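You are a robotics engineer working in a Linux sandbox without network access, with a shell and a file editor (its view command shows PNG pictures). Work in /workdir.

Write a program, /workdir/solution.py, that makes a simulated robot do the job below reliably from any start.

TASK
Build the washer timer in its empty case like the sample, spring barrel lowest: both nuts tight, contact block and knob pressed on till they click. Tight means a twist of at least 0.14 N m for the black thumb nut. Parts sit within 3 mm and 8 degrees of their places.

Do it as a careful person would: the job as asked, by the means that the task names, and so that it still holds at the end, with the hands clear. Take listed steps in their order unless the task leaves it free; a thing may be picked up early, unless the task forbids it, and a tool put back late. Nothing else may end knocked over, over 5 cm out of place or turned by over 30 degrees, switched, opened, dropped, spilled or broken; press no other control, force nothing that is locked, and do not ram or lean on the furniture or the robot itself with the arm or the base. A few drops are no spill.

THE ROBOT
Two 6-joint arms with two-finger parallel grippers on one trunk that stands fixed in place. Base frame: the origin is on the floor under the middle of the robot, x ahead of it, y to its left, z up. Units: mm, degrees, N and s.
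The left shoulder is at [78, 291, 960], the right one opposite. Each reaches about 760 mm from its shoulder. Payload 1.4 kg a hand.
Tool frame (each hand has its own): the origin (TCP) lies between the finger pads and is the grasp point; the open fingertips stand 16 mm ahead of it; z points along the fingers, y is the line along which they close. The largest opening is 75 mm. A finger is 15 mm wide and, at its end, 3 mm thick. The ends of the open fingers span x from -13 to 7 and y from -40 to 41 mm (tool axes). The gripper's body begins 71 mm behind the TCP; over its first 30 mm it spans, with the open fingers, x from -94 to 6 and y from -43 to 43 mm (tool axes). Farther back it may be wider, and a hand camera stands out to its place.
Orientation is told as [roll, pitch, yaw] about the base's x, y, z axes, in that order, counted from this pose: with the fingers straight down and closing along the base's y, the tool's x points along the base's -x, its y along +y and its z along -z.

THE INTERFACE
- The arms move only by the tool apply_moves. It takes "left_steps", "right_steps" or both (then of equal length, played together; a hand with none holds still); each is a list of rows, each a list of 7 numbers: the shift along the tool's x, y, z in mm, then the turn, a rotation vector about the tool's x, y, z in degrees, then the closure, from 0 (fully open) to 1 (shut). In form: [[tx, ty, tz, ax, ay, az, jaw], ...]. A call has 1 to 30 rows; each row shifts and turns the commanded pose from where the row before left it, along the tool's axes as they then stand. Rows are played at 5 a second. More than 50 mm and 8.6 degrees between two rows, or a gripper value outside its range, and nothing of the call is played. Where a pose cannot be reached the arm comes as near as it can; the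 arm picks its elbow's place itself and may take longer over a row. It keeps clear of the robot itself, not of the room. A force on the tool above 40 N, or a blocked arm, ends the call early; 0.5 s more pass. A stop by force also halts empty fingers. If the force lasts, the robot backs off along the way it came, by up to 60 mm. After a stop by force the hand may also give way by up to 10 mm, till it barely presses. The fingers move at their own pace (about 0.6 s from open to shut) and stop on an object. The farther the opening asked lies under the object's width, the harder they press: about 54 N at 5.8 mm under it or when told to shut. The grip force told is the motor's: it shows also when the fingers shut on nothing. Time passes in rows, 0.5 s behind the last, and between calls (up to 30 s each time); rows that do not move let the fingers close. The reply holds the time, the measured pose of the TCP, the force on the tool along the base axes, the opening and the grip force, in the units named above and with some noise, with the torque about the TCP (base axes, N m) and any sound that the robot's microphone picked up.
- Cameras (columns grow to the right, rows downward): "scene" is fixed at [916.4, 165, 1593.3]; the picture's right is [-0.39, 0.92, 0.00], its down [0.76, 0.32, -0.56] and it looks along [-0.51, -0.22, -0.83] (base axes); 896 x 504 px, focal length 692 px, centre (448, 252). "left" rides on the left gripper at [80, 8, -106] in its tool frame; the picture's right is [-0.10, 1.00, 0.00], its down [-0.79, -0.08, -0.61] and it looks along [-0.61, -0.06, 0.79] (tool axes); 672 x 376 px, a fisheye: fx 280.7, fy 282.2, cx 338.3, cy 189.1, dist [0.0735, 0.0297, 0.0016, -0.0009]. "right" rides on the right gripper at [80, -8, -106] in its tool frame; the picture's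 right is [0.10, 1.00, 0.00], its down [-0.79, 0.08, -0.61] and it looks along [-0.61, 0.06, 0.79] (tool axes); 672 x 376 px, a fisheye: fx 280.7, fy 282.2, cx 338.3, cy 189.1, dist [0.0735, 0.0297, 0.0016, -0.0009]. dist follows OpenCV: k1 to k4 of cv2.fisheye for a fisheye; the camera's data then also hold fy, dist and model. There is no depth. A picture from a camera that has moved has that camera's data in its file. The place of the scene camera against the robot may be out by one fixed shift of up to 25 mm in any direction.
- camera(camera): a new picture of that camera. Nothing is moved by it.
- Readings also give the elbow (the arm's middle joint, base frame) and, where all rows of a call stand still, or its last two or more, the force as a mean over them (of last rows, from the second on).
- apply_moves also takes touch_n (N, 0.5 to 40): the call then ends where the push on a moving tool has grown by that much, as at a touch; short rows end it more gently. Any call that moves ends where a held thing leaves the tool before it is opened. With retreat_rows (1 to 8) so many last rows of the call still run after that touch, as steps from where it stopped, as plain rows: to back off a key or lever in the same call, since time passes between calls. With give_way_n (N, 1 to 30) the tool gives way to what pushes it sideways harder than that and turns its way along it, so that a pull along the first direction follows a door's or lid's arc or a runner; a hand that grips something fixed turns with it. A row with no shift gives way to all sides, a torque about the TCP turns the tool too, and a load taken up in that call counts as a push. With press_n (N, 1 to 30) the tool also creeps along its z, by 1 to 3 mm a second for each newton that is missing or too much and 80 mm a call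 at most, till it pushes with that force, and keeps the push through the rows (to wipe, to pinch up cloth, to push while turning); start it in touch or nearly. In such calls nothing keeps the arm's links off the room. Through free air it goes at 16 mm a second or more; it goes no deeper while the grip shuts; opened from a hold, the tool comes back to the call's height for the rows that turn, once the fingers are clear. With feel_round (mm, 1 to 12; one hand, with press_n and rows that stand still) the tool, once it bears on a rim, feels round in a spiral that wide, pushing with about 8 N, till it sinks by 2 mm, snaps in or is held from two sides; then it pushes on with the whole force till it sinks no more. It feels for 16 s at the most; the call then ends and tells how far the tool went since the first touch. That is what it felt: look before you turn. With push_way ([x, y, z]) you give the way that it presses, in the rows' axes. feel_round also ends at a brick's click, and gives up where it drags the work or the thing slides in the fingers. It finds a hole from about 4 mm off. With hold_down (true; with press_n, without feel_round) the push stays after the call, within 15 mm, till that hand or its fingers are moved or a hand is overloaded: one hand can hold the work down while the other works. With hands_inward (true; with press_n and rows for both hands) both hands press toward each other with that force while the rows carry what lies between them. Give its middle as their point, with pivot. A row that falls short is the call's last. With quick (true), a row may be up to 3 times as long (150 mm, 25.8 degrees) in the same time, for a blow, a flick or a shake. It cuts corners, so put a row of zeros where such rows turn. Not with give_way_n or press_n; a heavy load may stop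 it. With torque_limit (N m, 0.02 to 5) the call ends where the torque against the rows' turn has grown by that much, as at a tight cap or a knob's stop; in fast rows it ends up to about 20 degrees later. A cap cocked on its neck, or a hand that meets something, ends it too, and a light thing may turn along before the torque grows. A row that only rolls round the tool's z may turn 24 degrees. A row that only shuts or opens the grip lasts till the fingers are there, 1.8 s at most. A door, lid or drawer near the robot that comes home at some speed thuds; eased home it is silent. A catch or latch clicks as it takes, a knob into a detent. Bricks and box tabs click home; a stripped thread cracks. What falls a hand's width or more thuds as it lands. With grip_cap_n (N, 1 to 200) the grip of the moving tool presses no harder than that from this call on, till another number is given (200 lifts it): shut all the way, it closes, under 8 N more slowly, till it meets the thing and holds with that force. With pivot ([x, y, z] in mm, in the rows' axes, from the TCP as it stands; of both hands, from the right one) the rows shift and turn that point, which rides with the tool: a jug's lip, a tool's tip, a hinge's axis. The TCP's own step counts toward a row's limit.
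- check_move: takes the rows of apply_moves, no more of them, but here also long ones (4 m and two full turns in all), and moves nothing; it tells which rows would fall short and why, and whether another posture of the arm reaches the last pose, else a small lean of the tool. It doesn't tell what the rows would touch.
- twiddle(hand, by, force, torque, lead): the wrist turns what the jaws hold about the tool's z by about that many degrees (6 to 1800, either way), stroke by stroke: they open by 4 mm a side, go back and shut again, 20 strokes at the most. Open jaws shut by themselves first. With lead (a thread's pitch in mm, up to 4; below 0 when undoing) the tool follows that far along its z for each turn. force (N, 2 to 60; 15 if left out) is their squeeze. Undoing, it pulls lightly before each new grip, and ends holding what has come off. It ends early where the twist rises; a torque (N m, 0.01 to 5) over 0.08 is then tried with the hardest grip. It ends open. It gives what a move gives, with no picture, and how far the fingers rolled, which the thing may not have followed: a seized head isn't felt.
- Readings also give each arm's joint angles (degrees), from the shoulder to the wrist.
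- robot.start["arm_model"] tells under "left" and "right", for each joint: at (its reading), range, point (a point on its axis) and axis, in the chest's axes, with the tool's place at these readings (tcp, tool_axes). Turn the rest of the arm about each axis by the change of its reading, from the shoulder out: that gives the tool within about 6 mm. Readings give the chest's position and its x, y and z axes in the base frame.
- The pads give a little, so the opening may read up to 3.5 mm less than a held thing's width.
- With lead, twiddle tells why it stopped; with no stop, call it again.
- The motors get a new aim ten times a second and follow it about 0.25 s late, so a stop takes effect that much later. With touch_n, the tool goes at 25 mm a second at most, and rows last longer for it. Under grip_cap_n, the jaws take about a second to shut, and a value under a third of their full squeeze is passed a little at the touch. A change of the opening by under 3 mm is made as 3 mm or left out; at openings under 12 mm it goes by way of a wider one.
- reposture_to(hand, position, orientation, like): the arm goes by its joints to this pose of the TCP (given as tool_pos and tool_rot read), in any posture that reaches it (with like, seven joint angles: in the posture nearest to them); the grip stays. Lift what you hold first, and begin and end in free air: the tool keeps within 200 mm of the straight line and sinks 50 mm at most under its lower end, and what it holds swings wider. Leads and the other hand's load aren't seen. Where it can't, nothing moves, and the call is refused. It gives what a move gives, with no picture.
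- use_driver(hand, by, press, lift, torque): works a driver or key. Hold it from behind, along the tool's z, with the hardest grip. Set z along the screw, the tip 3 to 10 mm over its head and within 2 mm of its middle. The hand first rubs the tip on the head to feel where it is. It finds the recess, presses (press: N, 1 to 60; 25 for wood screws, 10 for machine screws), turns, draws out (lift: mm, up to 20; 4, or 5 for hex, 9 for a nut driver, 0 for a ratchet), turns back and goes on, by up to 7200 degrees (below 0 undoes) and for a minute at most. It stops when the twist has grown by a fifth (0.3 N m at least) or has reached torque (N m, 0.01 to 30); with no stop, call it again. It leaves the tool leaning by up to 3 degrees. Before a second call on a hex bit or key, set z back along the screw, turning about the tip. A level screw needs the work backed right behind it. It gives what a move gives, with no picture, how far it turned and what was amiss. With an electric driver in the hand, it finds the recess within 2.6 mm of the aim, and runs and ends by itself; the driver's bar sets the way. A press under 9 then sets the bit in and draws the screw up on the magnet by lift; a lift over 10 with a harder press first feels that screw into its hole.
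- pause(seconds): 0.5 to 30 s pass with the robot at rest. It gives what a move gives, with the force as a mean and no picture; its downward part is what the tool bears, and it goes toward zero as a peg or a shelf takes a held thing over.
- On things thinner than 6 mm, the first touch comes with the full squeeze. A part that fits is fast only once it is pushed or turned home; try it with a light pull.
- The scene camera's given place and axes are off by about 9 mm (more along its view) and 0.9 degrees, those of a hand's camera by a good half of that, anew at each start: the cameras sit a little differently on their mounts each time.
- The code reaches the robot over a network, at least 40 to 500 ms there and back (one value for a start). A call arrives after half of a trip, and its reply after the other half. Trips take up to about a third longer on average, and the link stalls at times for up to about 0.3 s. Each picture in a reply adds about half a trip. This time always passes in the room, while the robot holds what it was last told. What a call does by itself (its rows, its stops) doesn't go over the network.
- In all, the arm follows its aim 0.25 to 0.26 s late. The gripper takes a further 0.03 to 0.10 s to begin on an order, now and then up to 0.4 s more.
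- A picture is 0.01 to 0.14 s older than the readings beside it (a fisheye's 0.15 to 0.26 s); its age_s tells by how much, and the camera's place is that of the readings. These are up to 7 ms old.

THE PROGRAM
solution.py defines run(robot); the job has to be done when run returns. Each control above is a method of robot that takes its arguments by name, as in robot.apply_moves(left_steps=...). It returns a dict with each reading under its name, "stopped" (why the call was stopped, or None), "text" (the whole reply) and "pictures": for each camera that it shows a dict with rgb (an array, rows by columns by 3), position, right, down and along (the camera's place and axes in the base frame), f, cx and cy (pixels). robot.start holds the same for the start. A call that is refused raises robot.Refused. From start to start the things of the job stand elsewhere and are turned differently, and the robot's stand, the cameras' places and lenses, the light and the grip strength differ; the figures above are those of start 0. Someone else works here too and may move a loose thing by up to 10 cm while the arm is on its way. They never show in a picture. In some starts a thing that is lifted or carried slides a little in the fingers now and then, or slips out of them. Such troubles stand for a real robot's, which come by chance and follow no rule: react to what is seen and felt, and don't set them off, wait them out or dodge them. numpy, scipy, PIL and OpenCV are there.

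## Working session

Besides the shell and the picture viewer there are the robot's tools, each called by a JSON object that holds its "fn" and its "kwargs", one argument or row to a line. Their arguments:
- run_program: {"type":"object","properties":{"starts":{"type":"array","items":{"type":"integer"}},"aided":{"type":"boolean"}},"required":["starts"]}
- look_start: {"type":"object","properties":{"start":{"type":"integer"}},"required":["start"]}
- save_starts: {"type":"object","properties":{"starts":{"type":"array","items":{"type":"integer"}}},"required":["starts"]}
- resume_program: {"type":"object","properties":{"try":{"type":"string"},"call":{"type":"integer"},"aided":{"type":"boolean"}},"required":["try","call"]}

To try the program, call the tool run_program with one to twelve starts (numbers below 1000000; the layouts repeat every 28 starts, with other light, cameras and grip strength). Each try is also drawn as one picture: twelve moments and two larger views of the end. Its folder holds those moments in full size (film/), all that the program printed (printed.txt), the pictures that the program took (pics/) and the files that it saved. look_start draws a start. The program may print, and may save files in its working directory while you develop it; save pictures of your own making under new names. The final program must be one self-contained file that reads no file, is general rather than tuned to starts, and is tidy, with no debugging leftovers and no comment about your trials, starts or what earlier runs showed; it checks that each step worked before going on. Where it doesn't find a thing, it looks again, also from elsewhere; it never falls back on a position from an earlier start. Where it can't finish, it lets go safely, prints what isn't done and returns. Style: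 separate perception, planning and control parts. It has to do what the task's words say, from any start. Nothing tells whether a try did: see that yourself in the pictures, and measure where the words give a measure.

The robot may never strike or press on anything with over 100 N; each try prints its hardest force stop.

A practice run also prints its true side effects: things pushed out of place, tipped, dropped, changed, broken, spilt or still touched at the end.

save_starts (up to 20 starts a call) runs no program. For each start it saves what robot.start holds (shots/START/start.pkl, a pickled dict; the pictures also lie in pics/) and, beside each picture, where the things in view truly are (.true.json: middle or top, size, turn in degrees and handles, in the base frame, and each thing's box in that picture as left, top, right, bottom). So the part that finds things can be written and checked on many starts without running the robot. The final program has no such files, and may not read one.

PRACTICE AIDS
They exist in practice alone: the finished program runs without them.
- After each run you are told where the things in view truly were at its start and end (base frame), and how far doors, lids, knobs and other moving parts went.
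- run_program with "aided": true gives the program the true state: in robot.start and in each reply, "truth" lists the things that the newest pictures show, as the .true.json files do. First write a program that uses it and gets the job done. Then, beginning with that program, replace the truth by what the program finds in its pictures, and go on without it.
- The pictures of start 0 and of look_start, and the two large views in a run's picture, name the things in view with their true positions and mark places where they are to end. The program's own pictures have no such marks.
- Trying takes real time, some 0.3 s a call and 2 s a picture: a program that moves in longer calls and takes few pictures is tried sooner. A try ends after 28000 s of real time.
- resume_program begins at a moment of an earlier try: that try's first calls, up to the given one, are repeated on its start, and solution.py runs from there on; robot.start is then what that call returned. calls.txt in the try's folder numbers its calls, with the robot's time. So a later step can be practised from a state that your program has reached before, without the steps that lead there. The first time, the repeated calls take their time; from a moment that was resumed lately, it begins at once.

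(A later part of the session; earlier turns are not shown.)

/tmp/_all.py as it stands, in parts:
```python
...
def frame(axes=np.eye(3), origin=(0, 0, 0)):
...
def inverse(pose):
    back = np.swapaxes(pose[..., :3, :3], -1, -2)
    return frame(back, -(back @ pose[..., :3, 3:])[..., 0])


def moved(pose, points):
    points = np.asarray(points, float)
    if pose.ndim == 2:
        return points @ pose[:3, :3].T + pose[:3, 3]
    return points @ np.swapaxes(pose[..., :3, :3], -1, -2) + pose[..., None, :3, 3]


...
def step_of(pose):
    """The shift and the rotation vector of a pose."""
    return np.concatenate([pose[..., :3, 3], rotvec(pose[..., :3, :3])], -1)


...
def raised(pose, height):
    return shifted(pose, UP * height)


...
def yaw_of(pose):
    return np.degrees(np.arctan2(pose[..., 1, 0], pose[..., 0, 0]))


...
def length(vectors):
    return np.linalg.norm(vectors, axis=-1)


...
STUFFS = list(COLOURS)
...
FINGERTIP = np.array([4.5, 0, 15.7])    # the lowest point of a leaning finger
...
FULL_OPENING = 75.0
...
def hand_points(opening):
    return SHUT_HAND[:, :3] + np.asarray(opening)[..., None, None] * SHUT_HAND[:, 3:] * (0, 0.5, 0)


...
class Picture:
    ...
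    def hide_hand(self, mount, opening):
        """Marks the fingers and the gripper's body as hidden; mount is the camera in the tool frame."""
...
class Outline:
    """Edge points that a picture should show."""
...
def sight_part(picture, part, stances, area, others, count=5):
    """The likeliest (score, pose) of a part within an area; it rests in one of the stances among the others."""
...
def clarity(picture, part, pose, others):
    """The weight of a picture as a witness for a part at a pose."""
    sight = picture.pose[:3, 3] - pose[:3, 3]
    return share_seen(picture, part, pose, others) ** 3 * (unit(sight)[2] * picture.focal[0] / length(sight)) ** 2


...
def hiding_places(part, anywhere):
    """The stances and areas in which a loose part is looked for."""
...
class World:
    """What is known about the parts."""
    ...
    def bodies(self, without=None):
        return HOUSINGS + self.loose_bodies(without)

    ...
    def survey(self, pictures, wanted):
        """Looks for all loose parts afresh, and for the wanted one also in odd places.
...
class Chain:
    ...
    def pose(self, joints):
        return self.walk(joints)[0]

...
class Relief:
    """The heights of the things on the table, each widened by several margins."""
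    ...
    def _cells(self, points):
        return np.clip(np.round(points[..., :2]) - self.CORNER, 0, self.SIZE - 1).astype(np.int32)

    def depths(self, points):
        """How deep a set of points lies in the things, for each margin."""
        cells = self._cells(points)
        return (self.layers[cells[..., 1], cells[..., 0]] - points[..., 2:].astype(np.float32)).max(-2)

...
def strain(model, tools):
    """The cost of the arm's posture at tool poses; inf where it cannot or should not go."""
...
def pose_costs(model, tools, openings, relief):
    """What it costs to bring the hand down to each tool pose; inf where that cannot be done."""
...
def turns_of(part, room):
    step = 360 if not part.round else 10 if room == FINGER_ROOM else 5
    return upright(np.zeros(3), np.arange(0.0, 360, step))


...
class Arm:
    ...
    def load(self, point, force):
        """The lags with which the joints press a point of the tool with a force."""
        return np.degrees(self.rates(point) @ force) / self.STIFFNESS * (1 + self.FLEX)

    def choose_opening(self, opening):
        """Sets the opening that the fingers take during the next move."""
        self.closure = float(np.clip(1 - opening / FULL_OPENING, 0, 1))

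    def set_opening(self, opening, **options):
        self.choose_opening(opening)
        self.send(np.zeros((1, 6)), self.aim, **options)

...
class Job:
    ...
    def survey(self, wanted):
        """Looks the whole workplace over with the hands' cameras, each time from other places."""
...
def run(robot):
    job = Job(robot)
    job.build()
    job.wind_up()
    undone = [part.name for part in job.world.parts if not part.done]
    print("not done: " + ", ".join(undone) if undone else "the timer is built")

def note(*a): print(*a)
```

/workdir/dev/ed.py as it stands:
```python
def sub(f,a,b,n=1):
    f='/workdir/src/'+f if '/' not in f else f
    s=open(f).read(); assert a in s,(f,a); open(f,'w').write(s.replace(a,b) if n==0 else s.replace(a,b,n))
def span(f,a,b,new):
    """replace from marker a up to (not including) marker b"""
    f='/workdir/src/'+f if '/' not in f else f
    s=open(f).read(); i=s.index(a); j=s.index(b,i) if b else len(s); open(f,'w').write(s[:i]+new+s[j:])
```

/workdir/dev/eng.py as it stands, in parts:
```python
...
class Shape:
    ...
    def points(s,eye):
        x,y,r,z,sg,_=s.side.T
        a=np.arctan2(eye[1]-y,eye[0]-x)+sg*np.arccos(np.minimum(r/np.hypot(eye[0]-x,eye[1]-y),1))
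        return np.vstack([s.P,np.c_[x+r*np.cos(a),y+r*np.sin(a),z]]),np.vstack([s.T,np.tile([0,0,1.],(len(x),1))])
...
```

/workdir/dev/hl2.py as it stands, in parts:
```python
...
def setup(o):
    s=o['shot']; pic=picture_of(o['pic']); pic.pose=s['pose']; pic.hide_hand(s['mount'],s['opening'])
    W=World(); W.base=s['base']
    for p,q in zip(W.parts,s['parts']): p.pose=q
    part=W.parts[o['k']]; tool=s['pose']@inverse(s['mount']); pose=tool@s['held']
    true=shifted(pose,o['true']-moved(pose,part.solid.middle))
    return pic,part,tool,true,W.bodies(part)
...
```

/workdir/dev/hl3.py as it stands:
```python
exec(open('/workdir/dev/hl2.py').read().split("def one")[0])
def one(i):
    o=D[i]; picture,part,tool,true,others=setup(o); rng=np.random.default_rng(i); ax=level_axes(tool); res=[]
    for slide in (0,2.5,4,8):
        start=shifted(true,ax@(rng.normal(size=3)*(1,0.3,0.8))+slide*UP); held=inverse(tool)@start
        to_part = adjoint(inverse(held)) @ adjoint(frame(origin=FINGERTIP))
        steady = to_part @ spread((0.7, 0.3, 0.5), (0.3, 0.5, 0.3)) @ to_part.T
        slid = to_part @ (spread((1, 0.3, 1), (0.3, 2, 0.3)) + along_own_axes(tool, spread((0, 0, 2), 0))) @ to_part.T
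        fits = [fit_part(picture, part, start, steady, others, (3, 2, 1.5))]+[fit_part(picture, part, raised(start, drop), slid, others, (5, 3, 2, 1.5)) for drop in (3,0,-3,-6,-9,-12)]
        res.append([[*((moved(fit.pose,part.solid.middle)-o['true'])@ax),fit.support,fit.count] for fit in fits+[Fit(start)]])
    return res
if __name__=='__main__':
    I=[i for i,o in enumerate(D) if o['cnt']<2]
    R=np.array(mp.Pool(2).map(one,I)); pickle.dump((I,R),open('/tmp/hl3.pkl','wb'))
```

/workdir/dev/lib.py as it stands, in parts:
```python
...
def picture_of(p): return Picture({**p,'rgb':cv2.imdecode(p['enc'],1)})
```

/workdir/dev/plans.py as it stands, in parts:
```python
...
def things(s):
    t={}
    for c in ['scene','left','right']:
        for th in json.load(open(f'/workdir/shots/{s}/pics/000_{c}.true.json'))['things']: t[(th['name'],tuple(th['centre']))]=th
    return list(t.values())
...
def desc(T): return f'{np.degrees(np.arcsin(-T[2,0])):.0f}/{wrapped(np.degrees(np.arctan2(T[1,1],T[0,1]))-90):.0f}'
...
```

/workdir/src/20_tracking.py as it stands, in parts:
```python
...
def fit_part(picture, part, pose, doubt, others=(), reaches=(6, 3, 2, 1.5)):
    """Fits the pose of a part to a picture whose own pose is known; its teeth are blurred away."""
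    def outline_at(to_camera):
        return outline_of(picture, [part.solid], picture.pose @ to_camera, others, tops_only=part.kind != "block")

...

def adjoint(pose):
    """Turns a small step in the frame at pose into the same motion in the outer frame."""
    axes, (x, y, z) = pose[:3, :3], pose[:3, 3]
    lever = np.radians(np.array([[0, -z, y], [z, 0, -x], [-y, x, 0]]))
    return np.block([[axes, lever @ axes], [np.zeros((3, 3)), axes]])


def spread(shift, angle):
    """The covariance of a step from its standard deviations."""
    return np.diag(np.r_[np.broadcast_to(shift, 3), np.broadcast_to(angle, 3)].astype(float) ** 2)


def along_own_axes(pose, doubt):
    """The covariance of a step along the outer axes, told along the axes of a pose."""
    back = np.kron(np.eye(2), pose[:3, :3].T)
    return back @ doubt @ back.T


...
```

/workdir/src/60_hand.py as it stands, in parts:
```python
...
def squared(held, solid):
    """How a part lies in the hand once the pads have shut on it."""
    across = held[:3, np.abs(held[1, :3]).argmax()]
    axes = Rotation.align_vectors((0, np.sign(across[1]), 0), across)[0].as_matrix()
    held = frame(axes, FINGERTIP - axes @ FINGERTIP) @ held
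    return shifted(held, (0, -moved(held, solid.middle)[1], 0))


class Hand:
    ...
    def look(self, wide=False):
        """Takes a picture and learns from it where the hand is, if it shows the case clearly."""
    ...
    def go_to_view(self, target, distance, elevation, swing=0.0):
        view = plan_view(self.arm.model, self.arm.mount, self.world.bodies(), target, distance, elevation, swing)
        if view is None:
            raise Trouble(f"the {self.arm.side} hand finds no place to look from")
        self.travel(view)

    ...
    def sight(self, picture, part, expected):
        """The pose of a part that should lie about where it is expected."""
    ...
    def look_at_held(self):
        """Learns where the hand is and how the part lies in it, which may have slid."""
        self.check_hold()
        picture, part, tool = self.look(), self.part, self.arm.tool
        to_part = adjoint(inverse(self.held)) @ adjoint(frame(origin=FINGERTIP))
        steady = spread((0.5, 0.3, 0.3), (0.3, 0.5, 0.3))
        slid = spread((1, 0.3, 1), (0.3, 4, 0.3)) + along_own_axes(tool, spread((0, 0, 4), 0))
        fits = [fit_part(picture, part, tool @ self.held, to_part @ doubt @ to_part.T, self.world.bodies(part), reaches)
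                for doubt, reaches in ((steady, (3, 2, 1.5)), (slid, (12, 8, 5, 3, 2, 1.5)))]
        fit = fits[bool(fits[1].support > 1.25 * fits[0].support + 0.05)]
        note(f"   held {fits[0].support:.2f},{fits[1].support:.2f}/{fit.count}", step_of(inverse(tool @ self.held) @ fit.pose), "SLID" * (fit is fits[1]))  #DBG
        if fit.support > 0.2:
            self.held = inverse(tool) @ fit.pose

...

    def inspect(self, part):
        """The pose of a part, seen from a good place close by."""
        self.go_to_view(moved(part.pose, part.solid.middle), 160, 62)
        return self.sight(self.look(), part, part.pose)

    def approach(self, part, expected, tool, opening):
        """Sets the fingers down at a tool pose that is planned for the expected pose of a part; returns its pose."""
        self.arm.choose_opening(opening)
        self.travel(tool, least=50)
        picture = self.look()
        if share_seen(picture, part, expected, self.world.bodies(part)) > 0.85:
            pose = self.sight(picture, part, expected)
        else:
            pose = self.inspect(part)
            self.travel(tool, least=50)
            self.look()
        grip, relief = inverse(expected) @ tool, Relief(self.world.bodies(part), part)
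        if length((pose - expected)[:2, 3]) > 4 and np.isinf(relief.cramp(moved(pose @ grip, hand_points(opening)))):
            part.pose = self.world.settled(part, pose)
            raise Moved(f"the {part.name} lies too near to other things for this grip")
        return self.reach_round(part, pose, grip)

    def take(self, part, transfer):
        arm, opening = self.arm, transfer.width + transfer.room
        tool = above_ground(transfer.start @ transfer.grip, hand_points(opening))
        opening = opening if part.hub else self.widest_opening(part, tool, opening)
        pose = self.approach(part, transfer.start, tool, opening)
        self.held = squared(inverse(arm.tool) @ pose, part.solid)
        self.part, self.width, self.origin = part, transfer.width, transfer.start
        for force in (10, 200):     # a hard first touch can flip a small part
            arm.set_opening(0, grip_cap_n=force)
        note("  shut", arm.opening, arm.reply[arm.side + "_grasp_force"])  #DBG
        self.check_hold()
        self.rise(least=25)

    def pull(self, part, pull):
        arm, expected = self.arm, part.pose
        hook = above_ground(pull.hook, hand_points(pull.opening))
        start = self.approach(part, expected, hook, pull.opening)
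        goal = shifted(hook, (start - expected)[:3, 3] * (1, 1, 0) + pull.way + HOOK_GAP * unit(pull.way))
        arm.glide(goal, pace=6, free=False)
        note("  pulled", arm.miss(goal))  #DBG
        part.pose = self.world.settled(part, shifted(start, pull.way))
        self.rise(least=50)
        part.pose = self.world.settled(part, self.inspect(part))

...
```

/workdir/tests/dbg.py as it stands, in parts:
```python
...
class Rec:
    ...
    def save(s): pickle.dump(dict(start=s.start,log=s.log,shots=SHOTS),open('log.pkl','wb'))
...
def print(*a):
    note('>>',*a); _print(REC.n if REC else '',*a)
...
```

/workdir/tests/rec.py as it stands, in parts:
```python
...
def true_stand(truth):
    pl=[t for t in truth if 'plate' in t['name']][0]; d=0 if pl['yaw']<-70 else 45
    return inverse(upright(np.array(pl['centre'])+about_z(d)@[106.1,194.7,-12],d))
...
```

View /workdir/v/a.png

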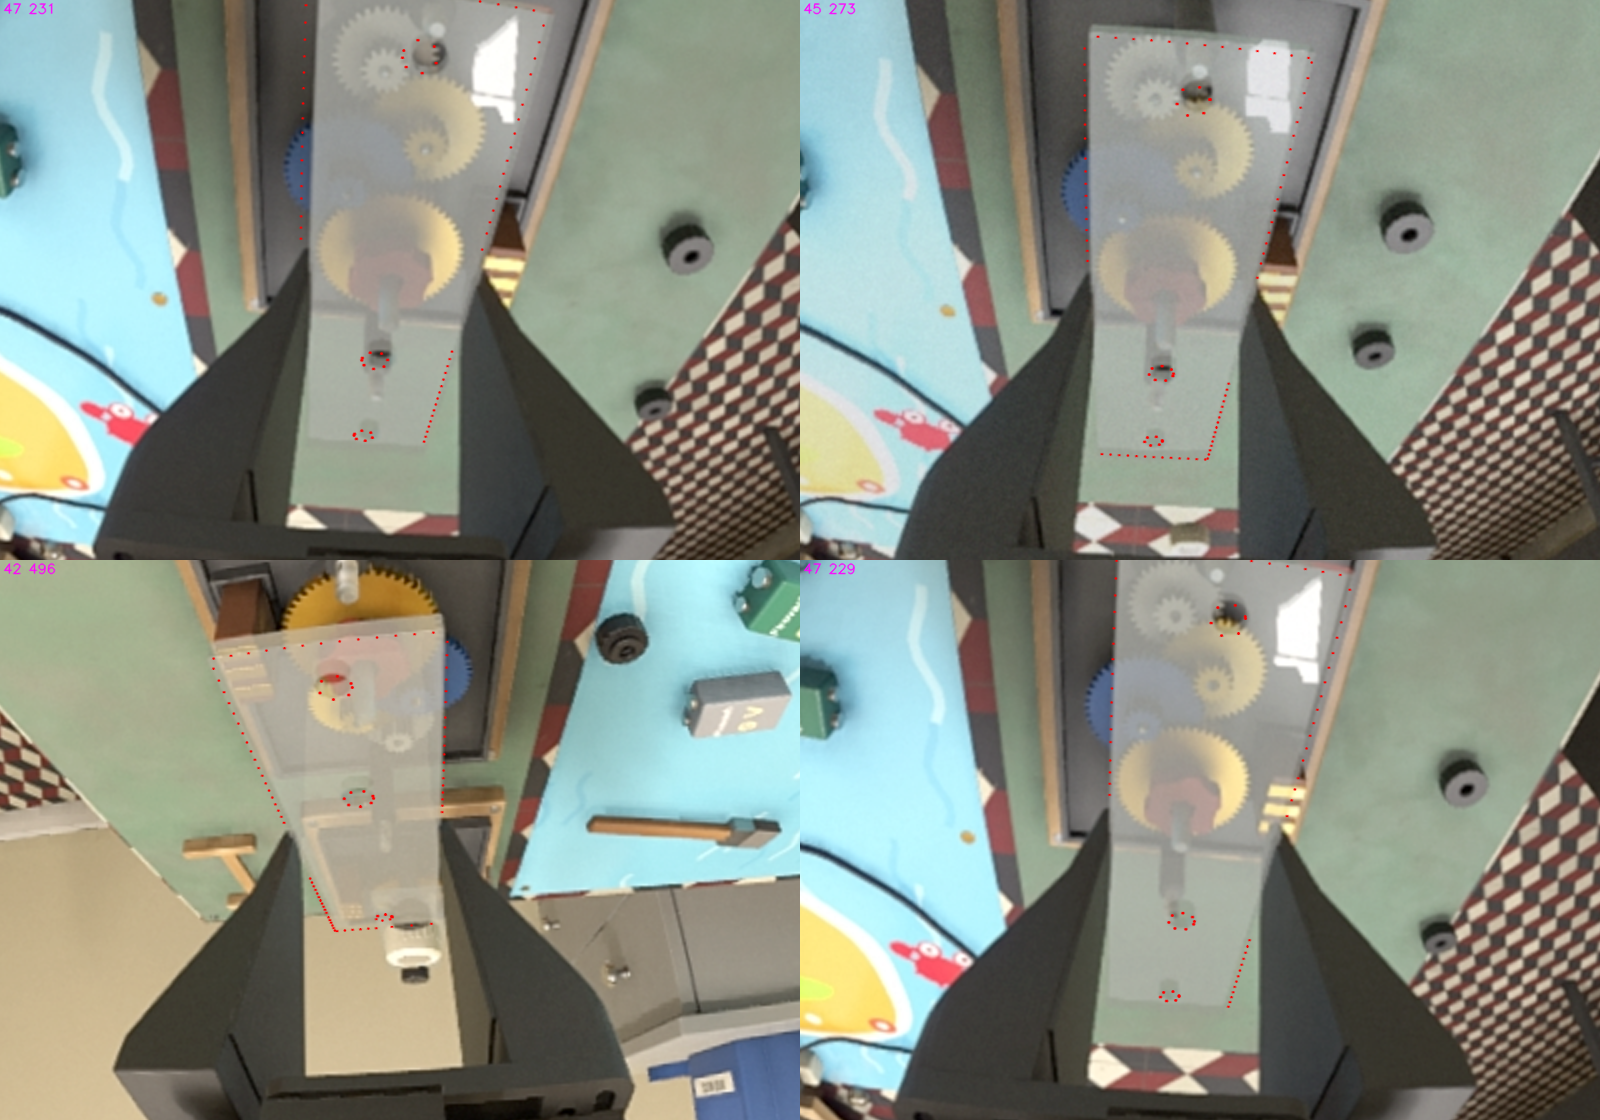

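```bash
cd /workdir/dev; cat > hl6.py <<'EOF'
exec(open('/workdir/dev/hl3.py').read().split("if __name__")[0])
_ol=outline_of
MODE=0
def outline_of(picture, solids, pose, others=(), width=2.0, tops_only=False):
    if MODE==0: return _ol(picture,solids,pose,others,width,tops_only)
    o=_ol(picture,solids,pose,others,width,False)
    if MODE==1: return o
    c=STUFFS.index('clear'); k=(o.stuff==c).sum(1)==1
    con=o.contrast.copy()
    if MODE>=3: k&=~(o.stuff==STUFFS.index('bore')).any(1)
    if MODE==4: con[:]=np.nan
    return Outline(o.points[k],o.normals[k],con[k],o.stuff[k])
I=[i for i,o in enumerate(D) if o['cnt']<2 and o['k']==7]
for MODE in range(5):
    R=np.array(mp.Pool(2).map(one,I))
    for a,b in [(1.25,.05),(1.1,.05)]:
        sc=R[...,3]; j=sc[...,1:7].argmax(-1)+1; best=np.take_along_axis(sc,j[...,None],-1)[...,0]
        j=np.where(best>a*sc[...,0]+b,j,0); E=np.take_along_axis(R,j[...,None,None],2)[:,:,0]; e=length(E[...,:3])
        print(MODE,a,(e>2.5).mean(0),e.mean(0),np.median(E[:,0],0),np.percentile(E[:,0,3],[10,30]))
EOF
OMP_NUM_THREADS=1 python3 hl6.py
```

```text
0 1.25 [0.19 0.19 0.3  0.26] [1.42 1.59 1.85 1.74] [ -0.02   0.1   -0.1    0.74 216.  ] [0.52 0.65]
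0 1.1 [0.22 0.22 0.26 0.26] [1.58 1.64 1.72 1.74] [  0.13   0.1   -0.16   0.79 220.  ] [0.57 0.71]
1 1.25 [0.15 0.15 0.22 0.19] [1.35 1.41 1.76 1.59] [  0.19   0.14  -0.1    0.73 245.  ] [0.53 0.63]
1 1.1 [0.15 0.19 0.19 0.19] [1.35 1.53 1.64 1.59] [  0.19   0.14  -0.1    0.73 245.  ] [0.53 0.63]
2 1.25 [0.11 0.15 0.19 0.22] [1.28 1.51 1.77 1.75] [  0.23   0.11  -0.11   0.74 217.  ] [0.5  0.61]
2 1.1 [0.11 0.15 0.19 0.22] [1.28 1.57 1.78 1.75] [  0.23   0.11  -0.11   0.74 217.  ] [0.5  0.61]
3 1.25 [0.15 0.33 0.33 0.3 ] [1.64 2.02 2.14 1.95] [  0.36   0.07  -0.46   0.77 145.  ] [0.47 0.71]
3 1.1 [0.19 0.33 0.33 0.3 ] [1.7  2.02 2.14 1.95] [  0.38   0.07  -0.53   0.81 145.  ] [0.49 0.71]
4 1.25 [0.11 0.22 0.41 0.3 ] [1.5  1.97 2.46 2.04] [  0.36   0.08  -0.36   0.88 145.  ] [0.59 0.7 ]
4 1.1 [0.19 0.19 0.26 0.3 ] [1.8  1.82 2.03 2.04] [  0.38   0.07  -0.53   0.91 145.  ] [0.64 0.79]
```

```bash
cd /workdir/dev; python3 - <<'EOF'
from ed import *
sub('20_tracking.py','tops_only=part.kind != "block")','tops_only=part.round)')
sub('20_tracking.py','''def adjoint(pose):''','''def fit_held(picture, part, tool, held, others):
    """Fits a part between the fingers, where it may have slid down; held is its last pose in the tool frame."""
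    to_part = adjoint(inverse(held) @ frame(origin=FINGERTIP))
    steady = spread((0.7, 0.3, 0.5), (0.3, 0.5, 0.3))
    fit = fit_part(picture, part, tool @ held, to_part @ steady @ to_part.T, others, (3, 2, 1.5))
    if fit.support > 0.75:
        return fit
    loose = spread((1, 0.3, 1), (0.3, 2, 0.3)) + along_own_axes(tool, spread((0, 0, 2), 0))
    slid = max((fit_part(picture, part, raised(tool @ held, drop), to_part @ loose @ to_part.T, others, (5, 3, 2, 1.5))
                for drop in range(3, -13, -3)), key=lambda fit: fit.support)
    note(f"     steady {fit.support:.2f} slid {slid.support:.2f}")  #DBG
    return slid if slid.support > (1.15 if part.round else 1.25) * fit.support + 0.05 else fit


def adjoint(pose):''')
span('60_hand.py','        to_part = adjoint(inverse(self.held))','        if fit.support > 0.2:','''        fit = fit_held(picture, part, tool, self.held, self.world.bodies(part))
        note(f"   held {fit.support:.2f}/{fit.count}", step_of(inverse(tool @ self.held) @ fit.pose))  #DBG
''')
span('60_hand.py','        self.held = squared(inverse(arm.tool) @ pose, part.solid)','        note("  shut"','''        for force in (10, 200):     # a hard first touch can flip a small part
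            arm.set_opening(0, grip_cap_n=force)
        self.held = squared(inverse(arm.tool) @ pose, part.solid)
        self.part, self.width, self.origin = part, transfer.width, transfer.start
''')
span('60_hand.py','    def inspect(self, part):','    def approach(','''    def inspect(self, part, expected):
        """The pose of a part, seen from a good place close by."""
        self.arm.choose_opening(FULL_OPENING)
        self.go_to_view(moved(expected, part.solid.middle), 160, 62)
        return self.sight(self.look(), part, expected)

''')
sub('60_hand.py','''            pose = self.inspect(part)
            self.travel''','''            pose = self.inspect(part, expected)
            self.arm.choose_opening(opening)
            self.travel''')
sub('60_hand.py','self.inspect(part))','self.inspect(part, part.pose))')
sub('70_job.py','.inspect(part)','.inspect(part, part.pose)')
EOF
cat plans.py | head -40; cat b2.py; grep -n "==" ../runs/025_start42/notes.txt
```

```text
from lib import *
exec(open('/workdir/tests/rec.py').read()); np.set_printoptions(precision=2)
def things(s):
    t={}
    for c in ['scene','left','right']:
        for th in json.load(open(f'/workdir/shots/{s}/pics/000_{c}.true.json'))['things']: t[(th['name'],tuple(th['centre']))]=th
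    return list(t.values())
def true_parts(truth,stand):
    parts=timer_parts(); nuts=0
    for p in parts:
        ts=[t for t in truth if p.name in t['name']]; k=0
        if p.name=='thumb nut': k=nuts; nuts+=1
        if k>=len(ts): continue
        t=ts[k]; c=np.array(t['centre']); p.tilt=t.get('tilt',0)
        if p.name=='contact block': p.pose=stand@upright([*c[:2],c[2]-6],t['yaw']-90)@LYING
        elif p.name=='top plate': p.pose=stand@upright([*c[:2],t['foot_top_z'][0]],t['yaw']+90)
        else: p.pose=stand@upright([*c[:2],t['foot_top_z'][0]],t['yaw'])
    return parts
def desc(T): return f'{np.degrees(np.arcsin(-T[2,0])):.0f}/{wrapped(np.degrees(np.arctan2(T[1,1],T[0,1]))-90):.0f}'
def setup(s):
    S=start_of(s); truth=things(s); stand=true_stand(truth); W=World(); W.base=stand; W.parts=true_parts(truth,stand)
    return W,{h:ArmModel(Chain(S['arm_model'][h],np.array([0,0,960.])),stand) for h in ('left','right')},stand
if __name__=='__main__':
  for s in map(int,sys.argv[2:]):
    W,models,stand=setup(s); out=[]; t0=time.time()
    for i,p in enumerate(W.parts):
        o=p.name[:5]+f'({p.pose[0,3]:.0f},{p.pose[1,3]:.0f})'
        if str(i) in sys.argv[1].split(','):
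          for n in range(5):
            rel=Relief(W.bodies(p),p); tr=plan_transfer(p,models,rel)
            if tr is None: o+=' NONE'; break
            o+=f' {tr.side[0].upper()}{tr.cost:.0f}[{desc(tr.start@tr.grip)}>{desc(tr.end@tr.grip)}]'+(f'y{tr.grip[1,3]:.0f}' if 'plate' in p.name else 'e' if tr.width==30.3 else '')
            p.pose=tr.end if abs(lean_of(tr.end)-12)>1 else upright(tr.end[:3,3]*(1,1,0),yaw_of(tr.end))
            if tr.final: break
          if p.fastening=='thread': st=plan_strokes(p,models,Relief(W.bodies(p),p)); o+=f' ~{st.side[0]}{desc(st.grip)[:-2]}:{st.first-st.last:.0f}'
          out.append(o)
        p.pose=p.seat
    print(s,f'{time.time()-t0:.0f}s',' | '.join(out),flush=True)
from plans import *
def show(u): return None if u is None else ('PULL',u.side,desc(u.hook),round(float(np.degrees(np.arcsin(u.hook[2,1])))),u.way.round(),round(u.cost,1)) if isinstance(u,Pull) else (u.side,u.room,desc(u.start@u.grip),desc(u.end@u.grip),'seat' if u.final else u.end[:2,3],round(u.cost,1))
def do(p,u):
    p.pose=shifted(p.pose,u.way) if isinstance(u,Pull) else u.end if abs(lean_of(u.end)-12)>1 else upright(u.end[:3,3]*(1,1,0),yaw_of(u.end))
def sim(s,only=range(11),W=None,models=None):
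    if W is None: W,models,stand=setup(s)
    out=[]; t0=time.time(); ok=True
    for k,p in enumerate(W.parts):
        if p.kind=='plate':
            for j in range(k+1,11):
                q=W.parts[j]
                later=Relief(HOUSINGS+FURNITURE+[(r.solid,r.seat) for r in W.parts[:j]]+[(r.solid,r.pose) for r in W.parts[j+1:]],q)
                for it in range(3):
                    if not is_hemmed_in(q,models,later): break
                    u=plan_move(q,models,Relief(W.bodies(q),q),[],later); out.append(('early',q.name,q.pose[:2,3].round(),show(u)))
                    if u is None: break
                    do(q,u)
        if k in only:
          for it in range(5):
            u=plan_move(p,models,Relief(W.bodies(p),p),[])
            if u is None or isinstance(u,Pull) or u.room<12 or u.cost>15: out.append((p.name,p.pose[:2,3].round(),show(u)))
            if u is None: ok=False; break
            do(p,u)
            if getattr(u,'final',0): break
        p.pose=p.seat
    print(s,'OK' if ok else 'FAIL',f'{time.time()-t0:.0f}s',*out,sep='\n    ' if out else ' ',flush=True)
if __name__=='__main__':
    for s in map(int,sys.argv[1:]): sim(s,(0,1,2,3,4,5,8,9,10))
18:34|122 == spring barrel left 5 [-112.0 -81.0 0.0] 35/-70 [0.0 22.0 15.0] 35/-80 12.0
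40:57|162 == white gear left 5 [-114.0 182.0 0.0] 35/-70 [8.1 -36.5 16.9] 35/-70 12.0
60:75|198 == yellow gear left 5 [-140.0 31.0 0.0] 35/-70 [-5.5 -17.5 21.9] 35/-30 12.0
80:94|231 == blue gear left 6 [-21.0 300.0 -3.0] 30/-40 [15.3 -3.0 26.9] 30/-70 12.0
105:118|274 == brass gear left 3 [-28.0 144.0 0.0] 20/-50 [0.0 22.0 31.8] 20/-60 12.0
125:138|309 == switch cam left 4 [36.0 327.0 -3.0] 25/-30 [0.0 22.0 41.7] 25/-60 12.0
149:162|354 == contact block left 11 [78.9 257.6 6.0] 40/-30 [-140.0 220.0 1.3] -38/-140 12.0
164:179|394 == contact block left 5 [-140.8 221.4 0.0] -10/-140 [-35.0 22.0 15.0] -10/-180 12.0
244:277|584 == thumb nut PULL left 22 [71.0 -74.0 0.0] 47/-100 [19.3 109.3 0.0]
270:305|665 == thumb nut left 8 [96.0 -9.0 -3.0] 35/-60 [-140.0 170.0 0.0] 35/-70 12.0
301:356|839 == thumb nut left 12 [-177.0 386.0 -3.0] -30/-50 [-140.0 220.0 0.0] -30/-110 12.0
342:425|1076 == thumb nut left 8 [95.0 -8.0 -3.0] 35/-60 [-140.0 170.0 0.0] 35/-70 12.0
349:432|1099 == top plate right 11 [-107.1 -194.7 10.0] 40/-75 [-10.0 170.0 0.0] 40/5 12.0
362:450|1142 == top plate left 4 [-9.8 169.1 10.8] 30/-10 [0.0 0.0 52.7] 30/-90 12.0
385:485|1304 == top plate left 4 [-5.0 154.0 0.0] 30/-18 [0.0 0.0 52.7] 30/-90 12.0
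405:503|1339 == thumb nut left 6 [-87.0 254.0 0.0] 40/-20 [0.0 -60.0 56.7] 40/-60 12.0
482:706|1725 == thumb nut left 5 [96.0 -9.0 -3.0] 35/-60 [0.0 60.0 56.7] 35/-60 12.0
514:759|1889 == thumb nut left 10 [-178.0 387.0 -3.0] -30/-50 [0.0 60.0 56.7] -30/-170 12.0
585:878|2266 == thumb nut left 5 [96.0 -8.0 -3.0] 35/-60 [0.0 60.0 56.7] 35/-60 12.0
608:913|2376 == thumb nut left 9 [-178.0 386.0 -3.0] -30/-50 [0.0 60.0 56.7] -30/-170 12.0
678:1031|2753 == thumb nut left 5 [95.0 -7.0 -3.0] 35/-60 [0.0 60.0 56.7] 35/-60 12.0
707:1068|2870 == thumb nut left 9 [-177.0 385.0 -3.0] -30/-50 [0.0 60.0 56.7] -30/-170 12.0
777:1186|3247 == thumb nut left 5 [96.0 -8.0 -3.0] 35/-60 [0.0 60.0 56.7] 35/-60 12.0
```

```bash
cd /workdir/dev; cat > c14.py <<'EOF'
from b2 import *
W,models,stand=setup(14); print(stand[:3,3],yaw_of(stand),[m.shoulder_at for m in models.values()])
for p in W.parts: print(p.name,p.pose[:3,3].round(1))
p=[q for q in W.parts if q.name=='thumb nut' and q.pose[0,3]>60][0]
for q in W.parts[:7]: q.pose=q.seat
rel=Relief(W.bodies(p),p)
for side,m in models.items():
  for room in (12,4.5):
    T=p.pose@turns_of(p,4.5)[:,None]@p.grips; op=20+room; f=T.reshape(-1,4,4)
    st=strain(m,f); pts=moved(f,hand_points(op)); dp=rel.depths(pts); pc=pose_costs(m,f,op,rel)
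    ok=np.flatnonzero(np.isfinite(st)); print(side,room,len(ok),np.isfinite(pc).sum())
    for k in ok[np.argsort(dp[ok,0]+st[ok]/10)][:8]: print('   ',desc(f[k]),st[k].round(1),dp[k].round(1),pc[k], pts[k][np.argmax(rel.layers[rel._cells(pts[k])[:,1],rel._cells(pts[k])[:,0],0]-pts[k][:,2])].round())
EOF
python3 c14.py; python3 b2.py 14
```

```text
[-492.18  339.87 -738.  ] -45.00000000000001 [array([-237.62,  509.58,  181.1 ]), array([-661.89,   85.31,  181.1 ])]
spring barrel [-111.   -79.4    0. ]
white gear [-111.8  184.3    0. ]
yellow gear [-139.3   30.9    0. ]
blue gear [-19.1 302.4  -3. ]
brass gear [-27.6 144.    0. ]
switch cam [ 40.3 329.3  -3. ]
contact block [ 79.  257.2   6. ]
top plate [-106.1 -194.7   10. ]
thumb nut [-87.7 253.6   0. ]
thumb nut [ 72.1 -74.5   0. ]
knob [-25.5 226.7   0. ]
left 12 26 0
    45/-74 0.2 [ 9.   9.8 11.2 13.3 30.8] inf [ 57. -79.   3.]
    45/-79 0.5 [ 9.   9.8 13.3 15.4 17. ] inf [ 56. -78.   3.]
    45/-84 1.3 [ 9.8 11.2 13.3 16.6 16.6] inf [ 53. -75.   3.]
    50/-89 0.2 [10.  11.9 13.8 16.8 20.1] inf [ 53. -74.   3.]
    50/-94 0.9 [10.  10.  15.8 16.8 16.8] inf [ 53. -72.   3.]
    45/-89 3.3 [ 9.8 11.2 15.4 16.6 16.6] inf [ 53. -75.   3.]
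    50/-99 3.4 [ 9.8 10.  16.8 16.8 31.1] inf [ 53. -73.   3.]
    45/-69 0.1 [17.  17.  17.  25.8 49. ] inf [ 9. 44. 19.]
left 4.5 26 0
    45/-74 0.2 [ 9.   9.   9.8 12.  30.8] inf [ 57. -79.   3.]
    45/-79 0.5 [ 9.   9.   9.8 13.3 17. ] inf [ 57. -78.   3.]
    45/-84 1.3 [ 9.   9.   9.8 13.3 16.6] inf [ 57. -77.   3.]
    50/-89 0.2 [ 9.2 10.  10.  15.7 20.1] inf [ 57. -74.   3.]
    50/-94 0.9 [ 9.2  9.2 10.  13.8 16.8] inf [ 57. -73.   3.]
    45/-89 3.3 [ 9.   9.   9.8 15.4 16.6] inf [ 57. -75.   3.]
    50/-99 3.4 [ 9.2  9.2 10.  10.  31.1] inf [ 57. -71.   3.]
    45/-69 0.1 [17.  17.  17.  25.8 49. ] inf [ 9. 44. 19.]
right 12 0 0
right 4.5 0 0
14
    OK
    5s
    ('early', 'thumb nut', array([ 72., -74.]), ('PULL', 'left', '43/-95', 16, array([ 12., 137.,   0.]), np.float64(16.1)))
```

```bash
cd /workdir/dev; cat sv.py; ls ../runs | tr '\n' ' '
```

```text
"""python3 sv.py run...: redo the survey offline and compare with the truth"""
exec(open('/workdir/dev/plans.py').read().split("if __name__")[0])
def survey_of(run):
    L=load(run); s=int(run.split('start')[1]); S=true_stand(things(s%28))
    shots=list(L['shots'].items()); pics=[]; truth={}
    # the survey's pictures: all but the three calibration pictures of each hand
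    count={}
    for n,sh in shots:
        name,kw,r,ps=L['log'][sh['at']]; c=kw['camera']; count[c]=count.get(c,0)+1
        if count[c]<=3: continue
        p=picture_of(ps[c]); p.pose=sh['pose']; p.hide_hand(sh['mount'],sh['opening']); pics.append(p)
    last=[]
    for name,kw,r,ps in L['log']:
        for t in r.get('truth') or []:
            if 'nut' in t['name']: last=[u for u in last if not (u['name']==t['name'] and length(np.subtract(u['centre'],t['centre']))<3)]+[t]
            else: last=[u for u in last if u['name']!=t['name']]+[t]
    return L,S,pics,last,shots[-1][1]['base']
if __name__=='__main__':
  for a in sys.argv[1:]:
    run=[g.split('/')[-1] for g in glob.glob(f'/workdir/runs/{a}')][0]
    L,S,pics,truth,base=survey_of(run)
    W=World(); W.base=base; t0=time.time(); W.survey(pics); out=[]
    for p in W.parts:
        ts=[moved(S,t['centre']) for t in truth if p.name in t['name'] and 'sample' not in t['name']]
        if p.pose is None: out.append(f'{p.name[:5]} MISSING'); continue
        m=moved(p.pose,p.solid.middle); e=min([length((t-m)[:2]) for t in ts] or [999])
        out.append(f'{p.name[:5]} {e:.0f}/{p.score:.2f}'+(f' WRONG{m.round()}{[t.round() for t in ts]}' if e>8 else ''))
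    print(run,len(pics),f'{time.time()-t0:.0f}s',' | '.join(out),flush=True)
003_start8 004_start8 005_start0 005_start17 005_start24 005_start8 006_start17 006_start8 007_start8 008_start8 009_start17 010_start24 011_start17 012_start17 013_start17 014_start17 015_start17 016_start17 017_start19 018_start0 018_start19 019_start0 020_start0 021_start14 021_start20 021_start21 021_start4 021_start5 021_start9 022_start9 023_start9 024_start28 024_start29 024_start30 024_start31 024_start32 024_start33 024_start34 024_start35 024_start36 024_start37 024_start38 024_start39 025_start40 025_start41 025_start42 025_start43 025_start44 025_start45 025_start46 025_start47 025_start48 025_start49 025_start50 025_start51 
```

```bash
cd /workdir/dev; cat > sv.py <<'EOF'
"""python3 sv.py run...: redo the first survey offline and compare with the truth"""
exec(open('/workdir/dev/plans.py').read().split("if __name__")[0])
import multiprocessing as mp
def survey_of(run):
    L=load(run); s=int(run.split('start')[1]); S=true_stand(things(s%28))
    end=[int(l.split('|')[0]) for l in open(f'/workdir/runs/{run}/notes.txt') if ' survey ' in l][0]
    shots=[(n,sh) for n,sh in L['shots'].items() if n<=end]; pics=[]; count={}
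    for n,sh in shots:
        name,kw,r,ps=L['log'][sh['at']]; c=kw['camera']; count[c]=count.get(c,0)+1
        if count[c]<=3: continue
        p=picture_of(ps[c]); p.pose=sh['pose']; p.hide_hand(sh['mount'],sh['opening']); pics.append(p)
    last=[]
    for name,kw,r,ps in L['log'][:end]:
        for t in r.get('truth') or []:
            if 'nut' in t['name']: last=[u for u in last if not (u['name']==t['name'] and length(np.subtract(u['centre'],t['centre']))<3)]+[t]
            else: last=[u for u in last if u['name']!=t['name']]+[t]
    return L,S,pics,last,shots[-1][1]['base']
def runs_of(args): return [g.split('/')[-1] for a in args for g in sorted(glob.glob(f'/workdir/runs/{a}*'))]
def check(run):
    L,S,pics,truth,base=survey_of(run)
    W=World(); W.base=base; t0=time.time(); W.survey(pics,W.parts[0]); out=[]
    for p in W.parts:
        ts=[moved(S,t['centre']) for t in truth if p.name in t['name'] and 'sample' not in t['name']]
        if p.pose is None: out.append(f'{p.name[:5]} MISSING'); continue
        m=moved(p.pose,p.solid.middle); e=min([length((t-m)[:2]) for t in ts] or [999])
        out.append(f'{e:.0f}/{p.score:.2f}'+(f' {p.name} WRONG{m.round()}{[t.round() for t in ts]}' if e>8 else ''))
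    print(run[-2:],len(pics),f'{time.time()-t0:.0f}s',' '.join(out),flush=True)
if __name__=='__main__': mp.Pool(2).map(check,runs_of(sys.argv[1:]),1)
EOF
cat > sv2.py <<'EOF'
exec(open('/workdir/dev/sv.py').read().split("def check")[0])
def stats(run):
    L,S,pics,truth,base=survey_of(run); W=World(); W.base=base; out=[]
    for k,p in enumerate(W.parts):
        if k==9: continue
        ts=[moved(S,t['centre']) for t in truth if p.name in t['name'] and 'sample' not in t['name']]
        for stances,area in hiding_places(p,False):
            for pic in pics:
                for score,pose in sight_part(pic,p,stances,area,W.bodies(),8):
                    if score<0.08: continue
                    doubt=along_own_axes(pose,spread((2,2,1),(0.5,0.5,0.01 if p.round else 3)))
                    fit=fit_part(pic,p,pose,doubt,W.bodies(),(3,2,1.5))
                    m=moved(pose,p.solid.middle); e=min([length((t-m)[:2]) for t in ts] or [999])
                    out.append((int(run[-2:]),k,score,fit.support,fit.count,e,clarity(pic,p,pose,W.bodies())))
    return out
R=np.vstack(mp.Pool(2).map(stats,runs_of(['024','025']),1)); np.save('/tmp/sv2.npy',R)
for k in (0,1,2,3,4,5,6,7,8,10):
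    r=R[(R[:,1]==k)&(R[:,6]>0.3)]; t=r[r[:,5]<9]; f=r[(r[:,5]>12)&(r[:,2]>0.15)]
    print(k,len(t),'score',np.percentile(t[:,2],[5,50]),'sup',np.percentile(t[:,3],[5,20,50]),'| false',len(f),*((np.percentile(f[:,2],[50,95,100]),np.percentile(f[:,3],[50,90,100])) if len(f) else ()))
EOF
OMP_NUM_THREADS=1 timeout 570 python3 sv2.py
```

```text
0 48 score [0.49 0.75] sup [0.59 0.88 0.97] | false 366 [0.22 0.33 0.44] [0.17 0.26 0.35]
1 44 score [0.38 0.68] sup [0.79 0.92 0.96] | false 331 [0.2  0.42 0.54] [0.23 0.39 0.62]
2 48 score [0.31 0.78] sup [0.92 0.96 0.99] | false 100 [0.22 0.33 0.37] [0.23 0.31 0.5 ]
3 53 score [0.41 0.75] sup [0.88 0.93 0.97] | false 1 [0.18 0.18 0.18] [0.27 0.27 0.27]
4 43 score [0.5  0.87] sup [0.89 0.96 1.  ] | false 302 [0.19 0.37 0.58] [0.22 0.3  0.53]
5 52 score [0.31 0.66] sup [0.94 0.98 1.  ] | false 1 [0.17 0.17 0.17] [0.25 0.25 0.25]
6 50 score [0.18 0.5 ] sup [0.63 0.88 0.93] | false 42 [0.17 0.23 0.25] [0.65 0.73 0.78]
7 33 score [0.41 0.57] sup [0.57 0.75 0.79] | false 96 [0.2  0.26 0.3 ] [0.39 0.47 0.55]
8 118 score [0.51 0.66] sup [0.64 0.78 0.93] | false 191 [0.21 0.41 0.56] [0.29 0.48 0.62]
10 44 score [0.26 0.76] sup [0.8  0.88 0.99] | false 333 [0.26 0.44 0.53] [0.29 0.44 0.68]
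```

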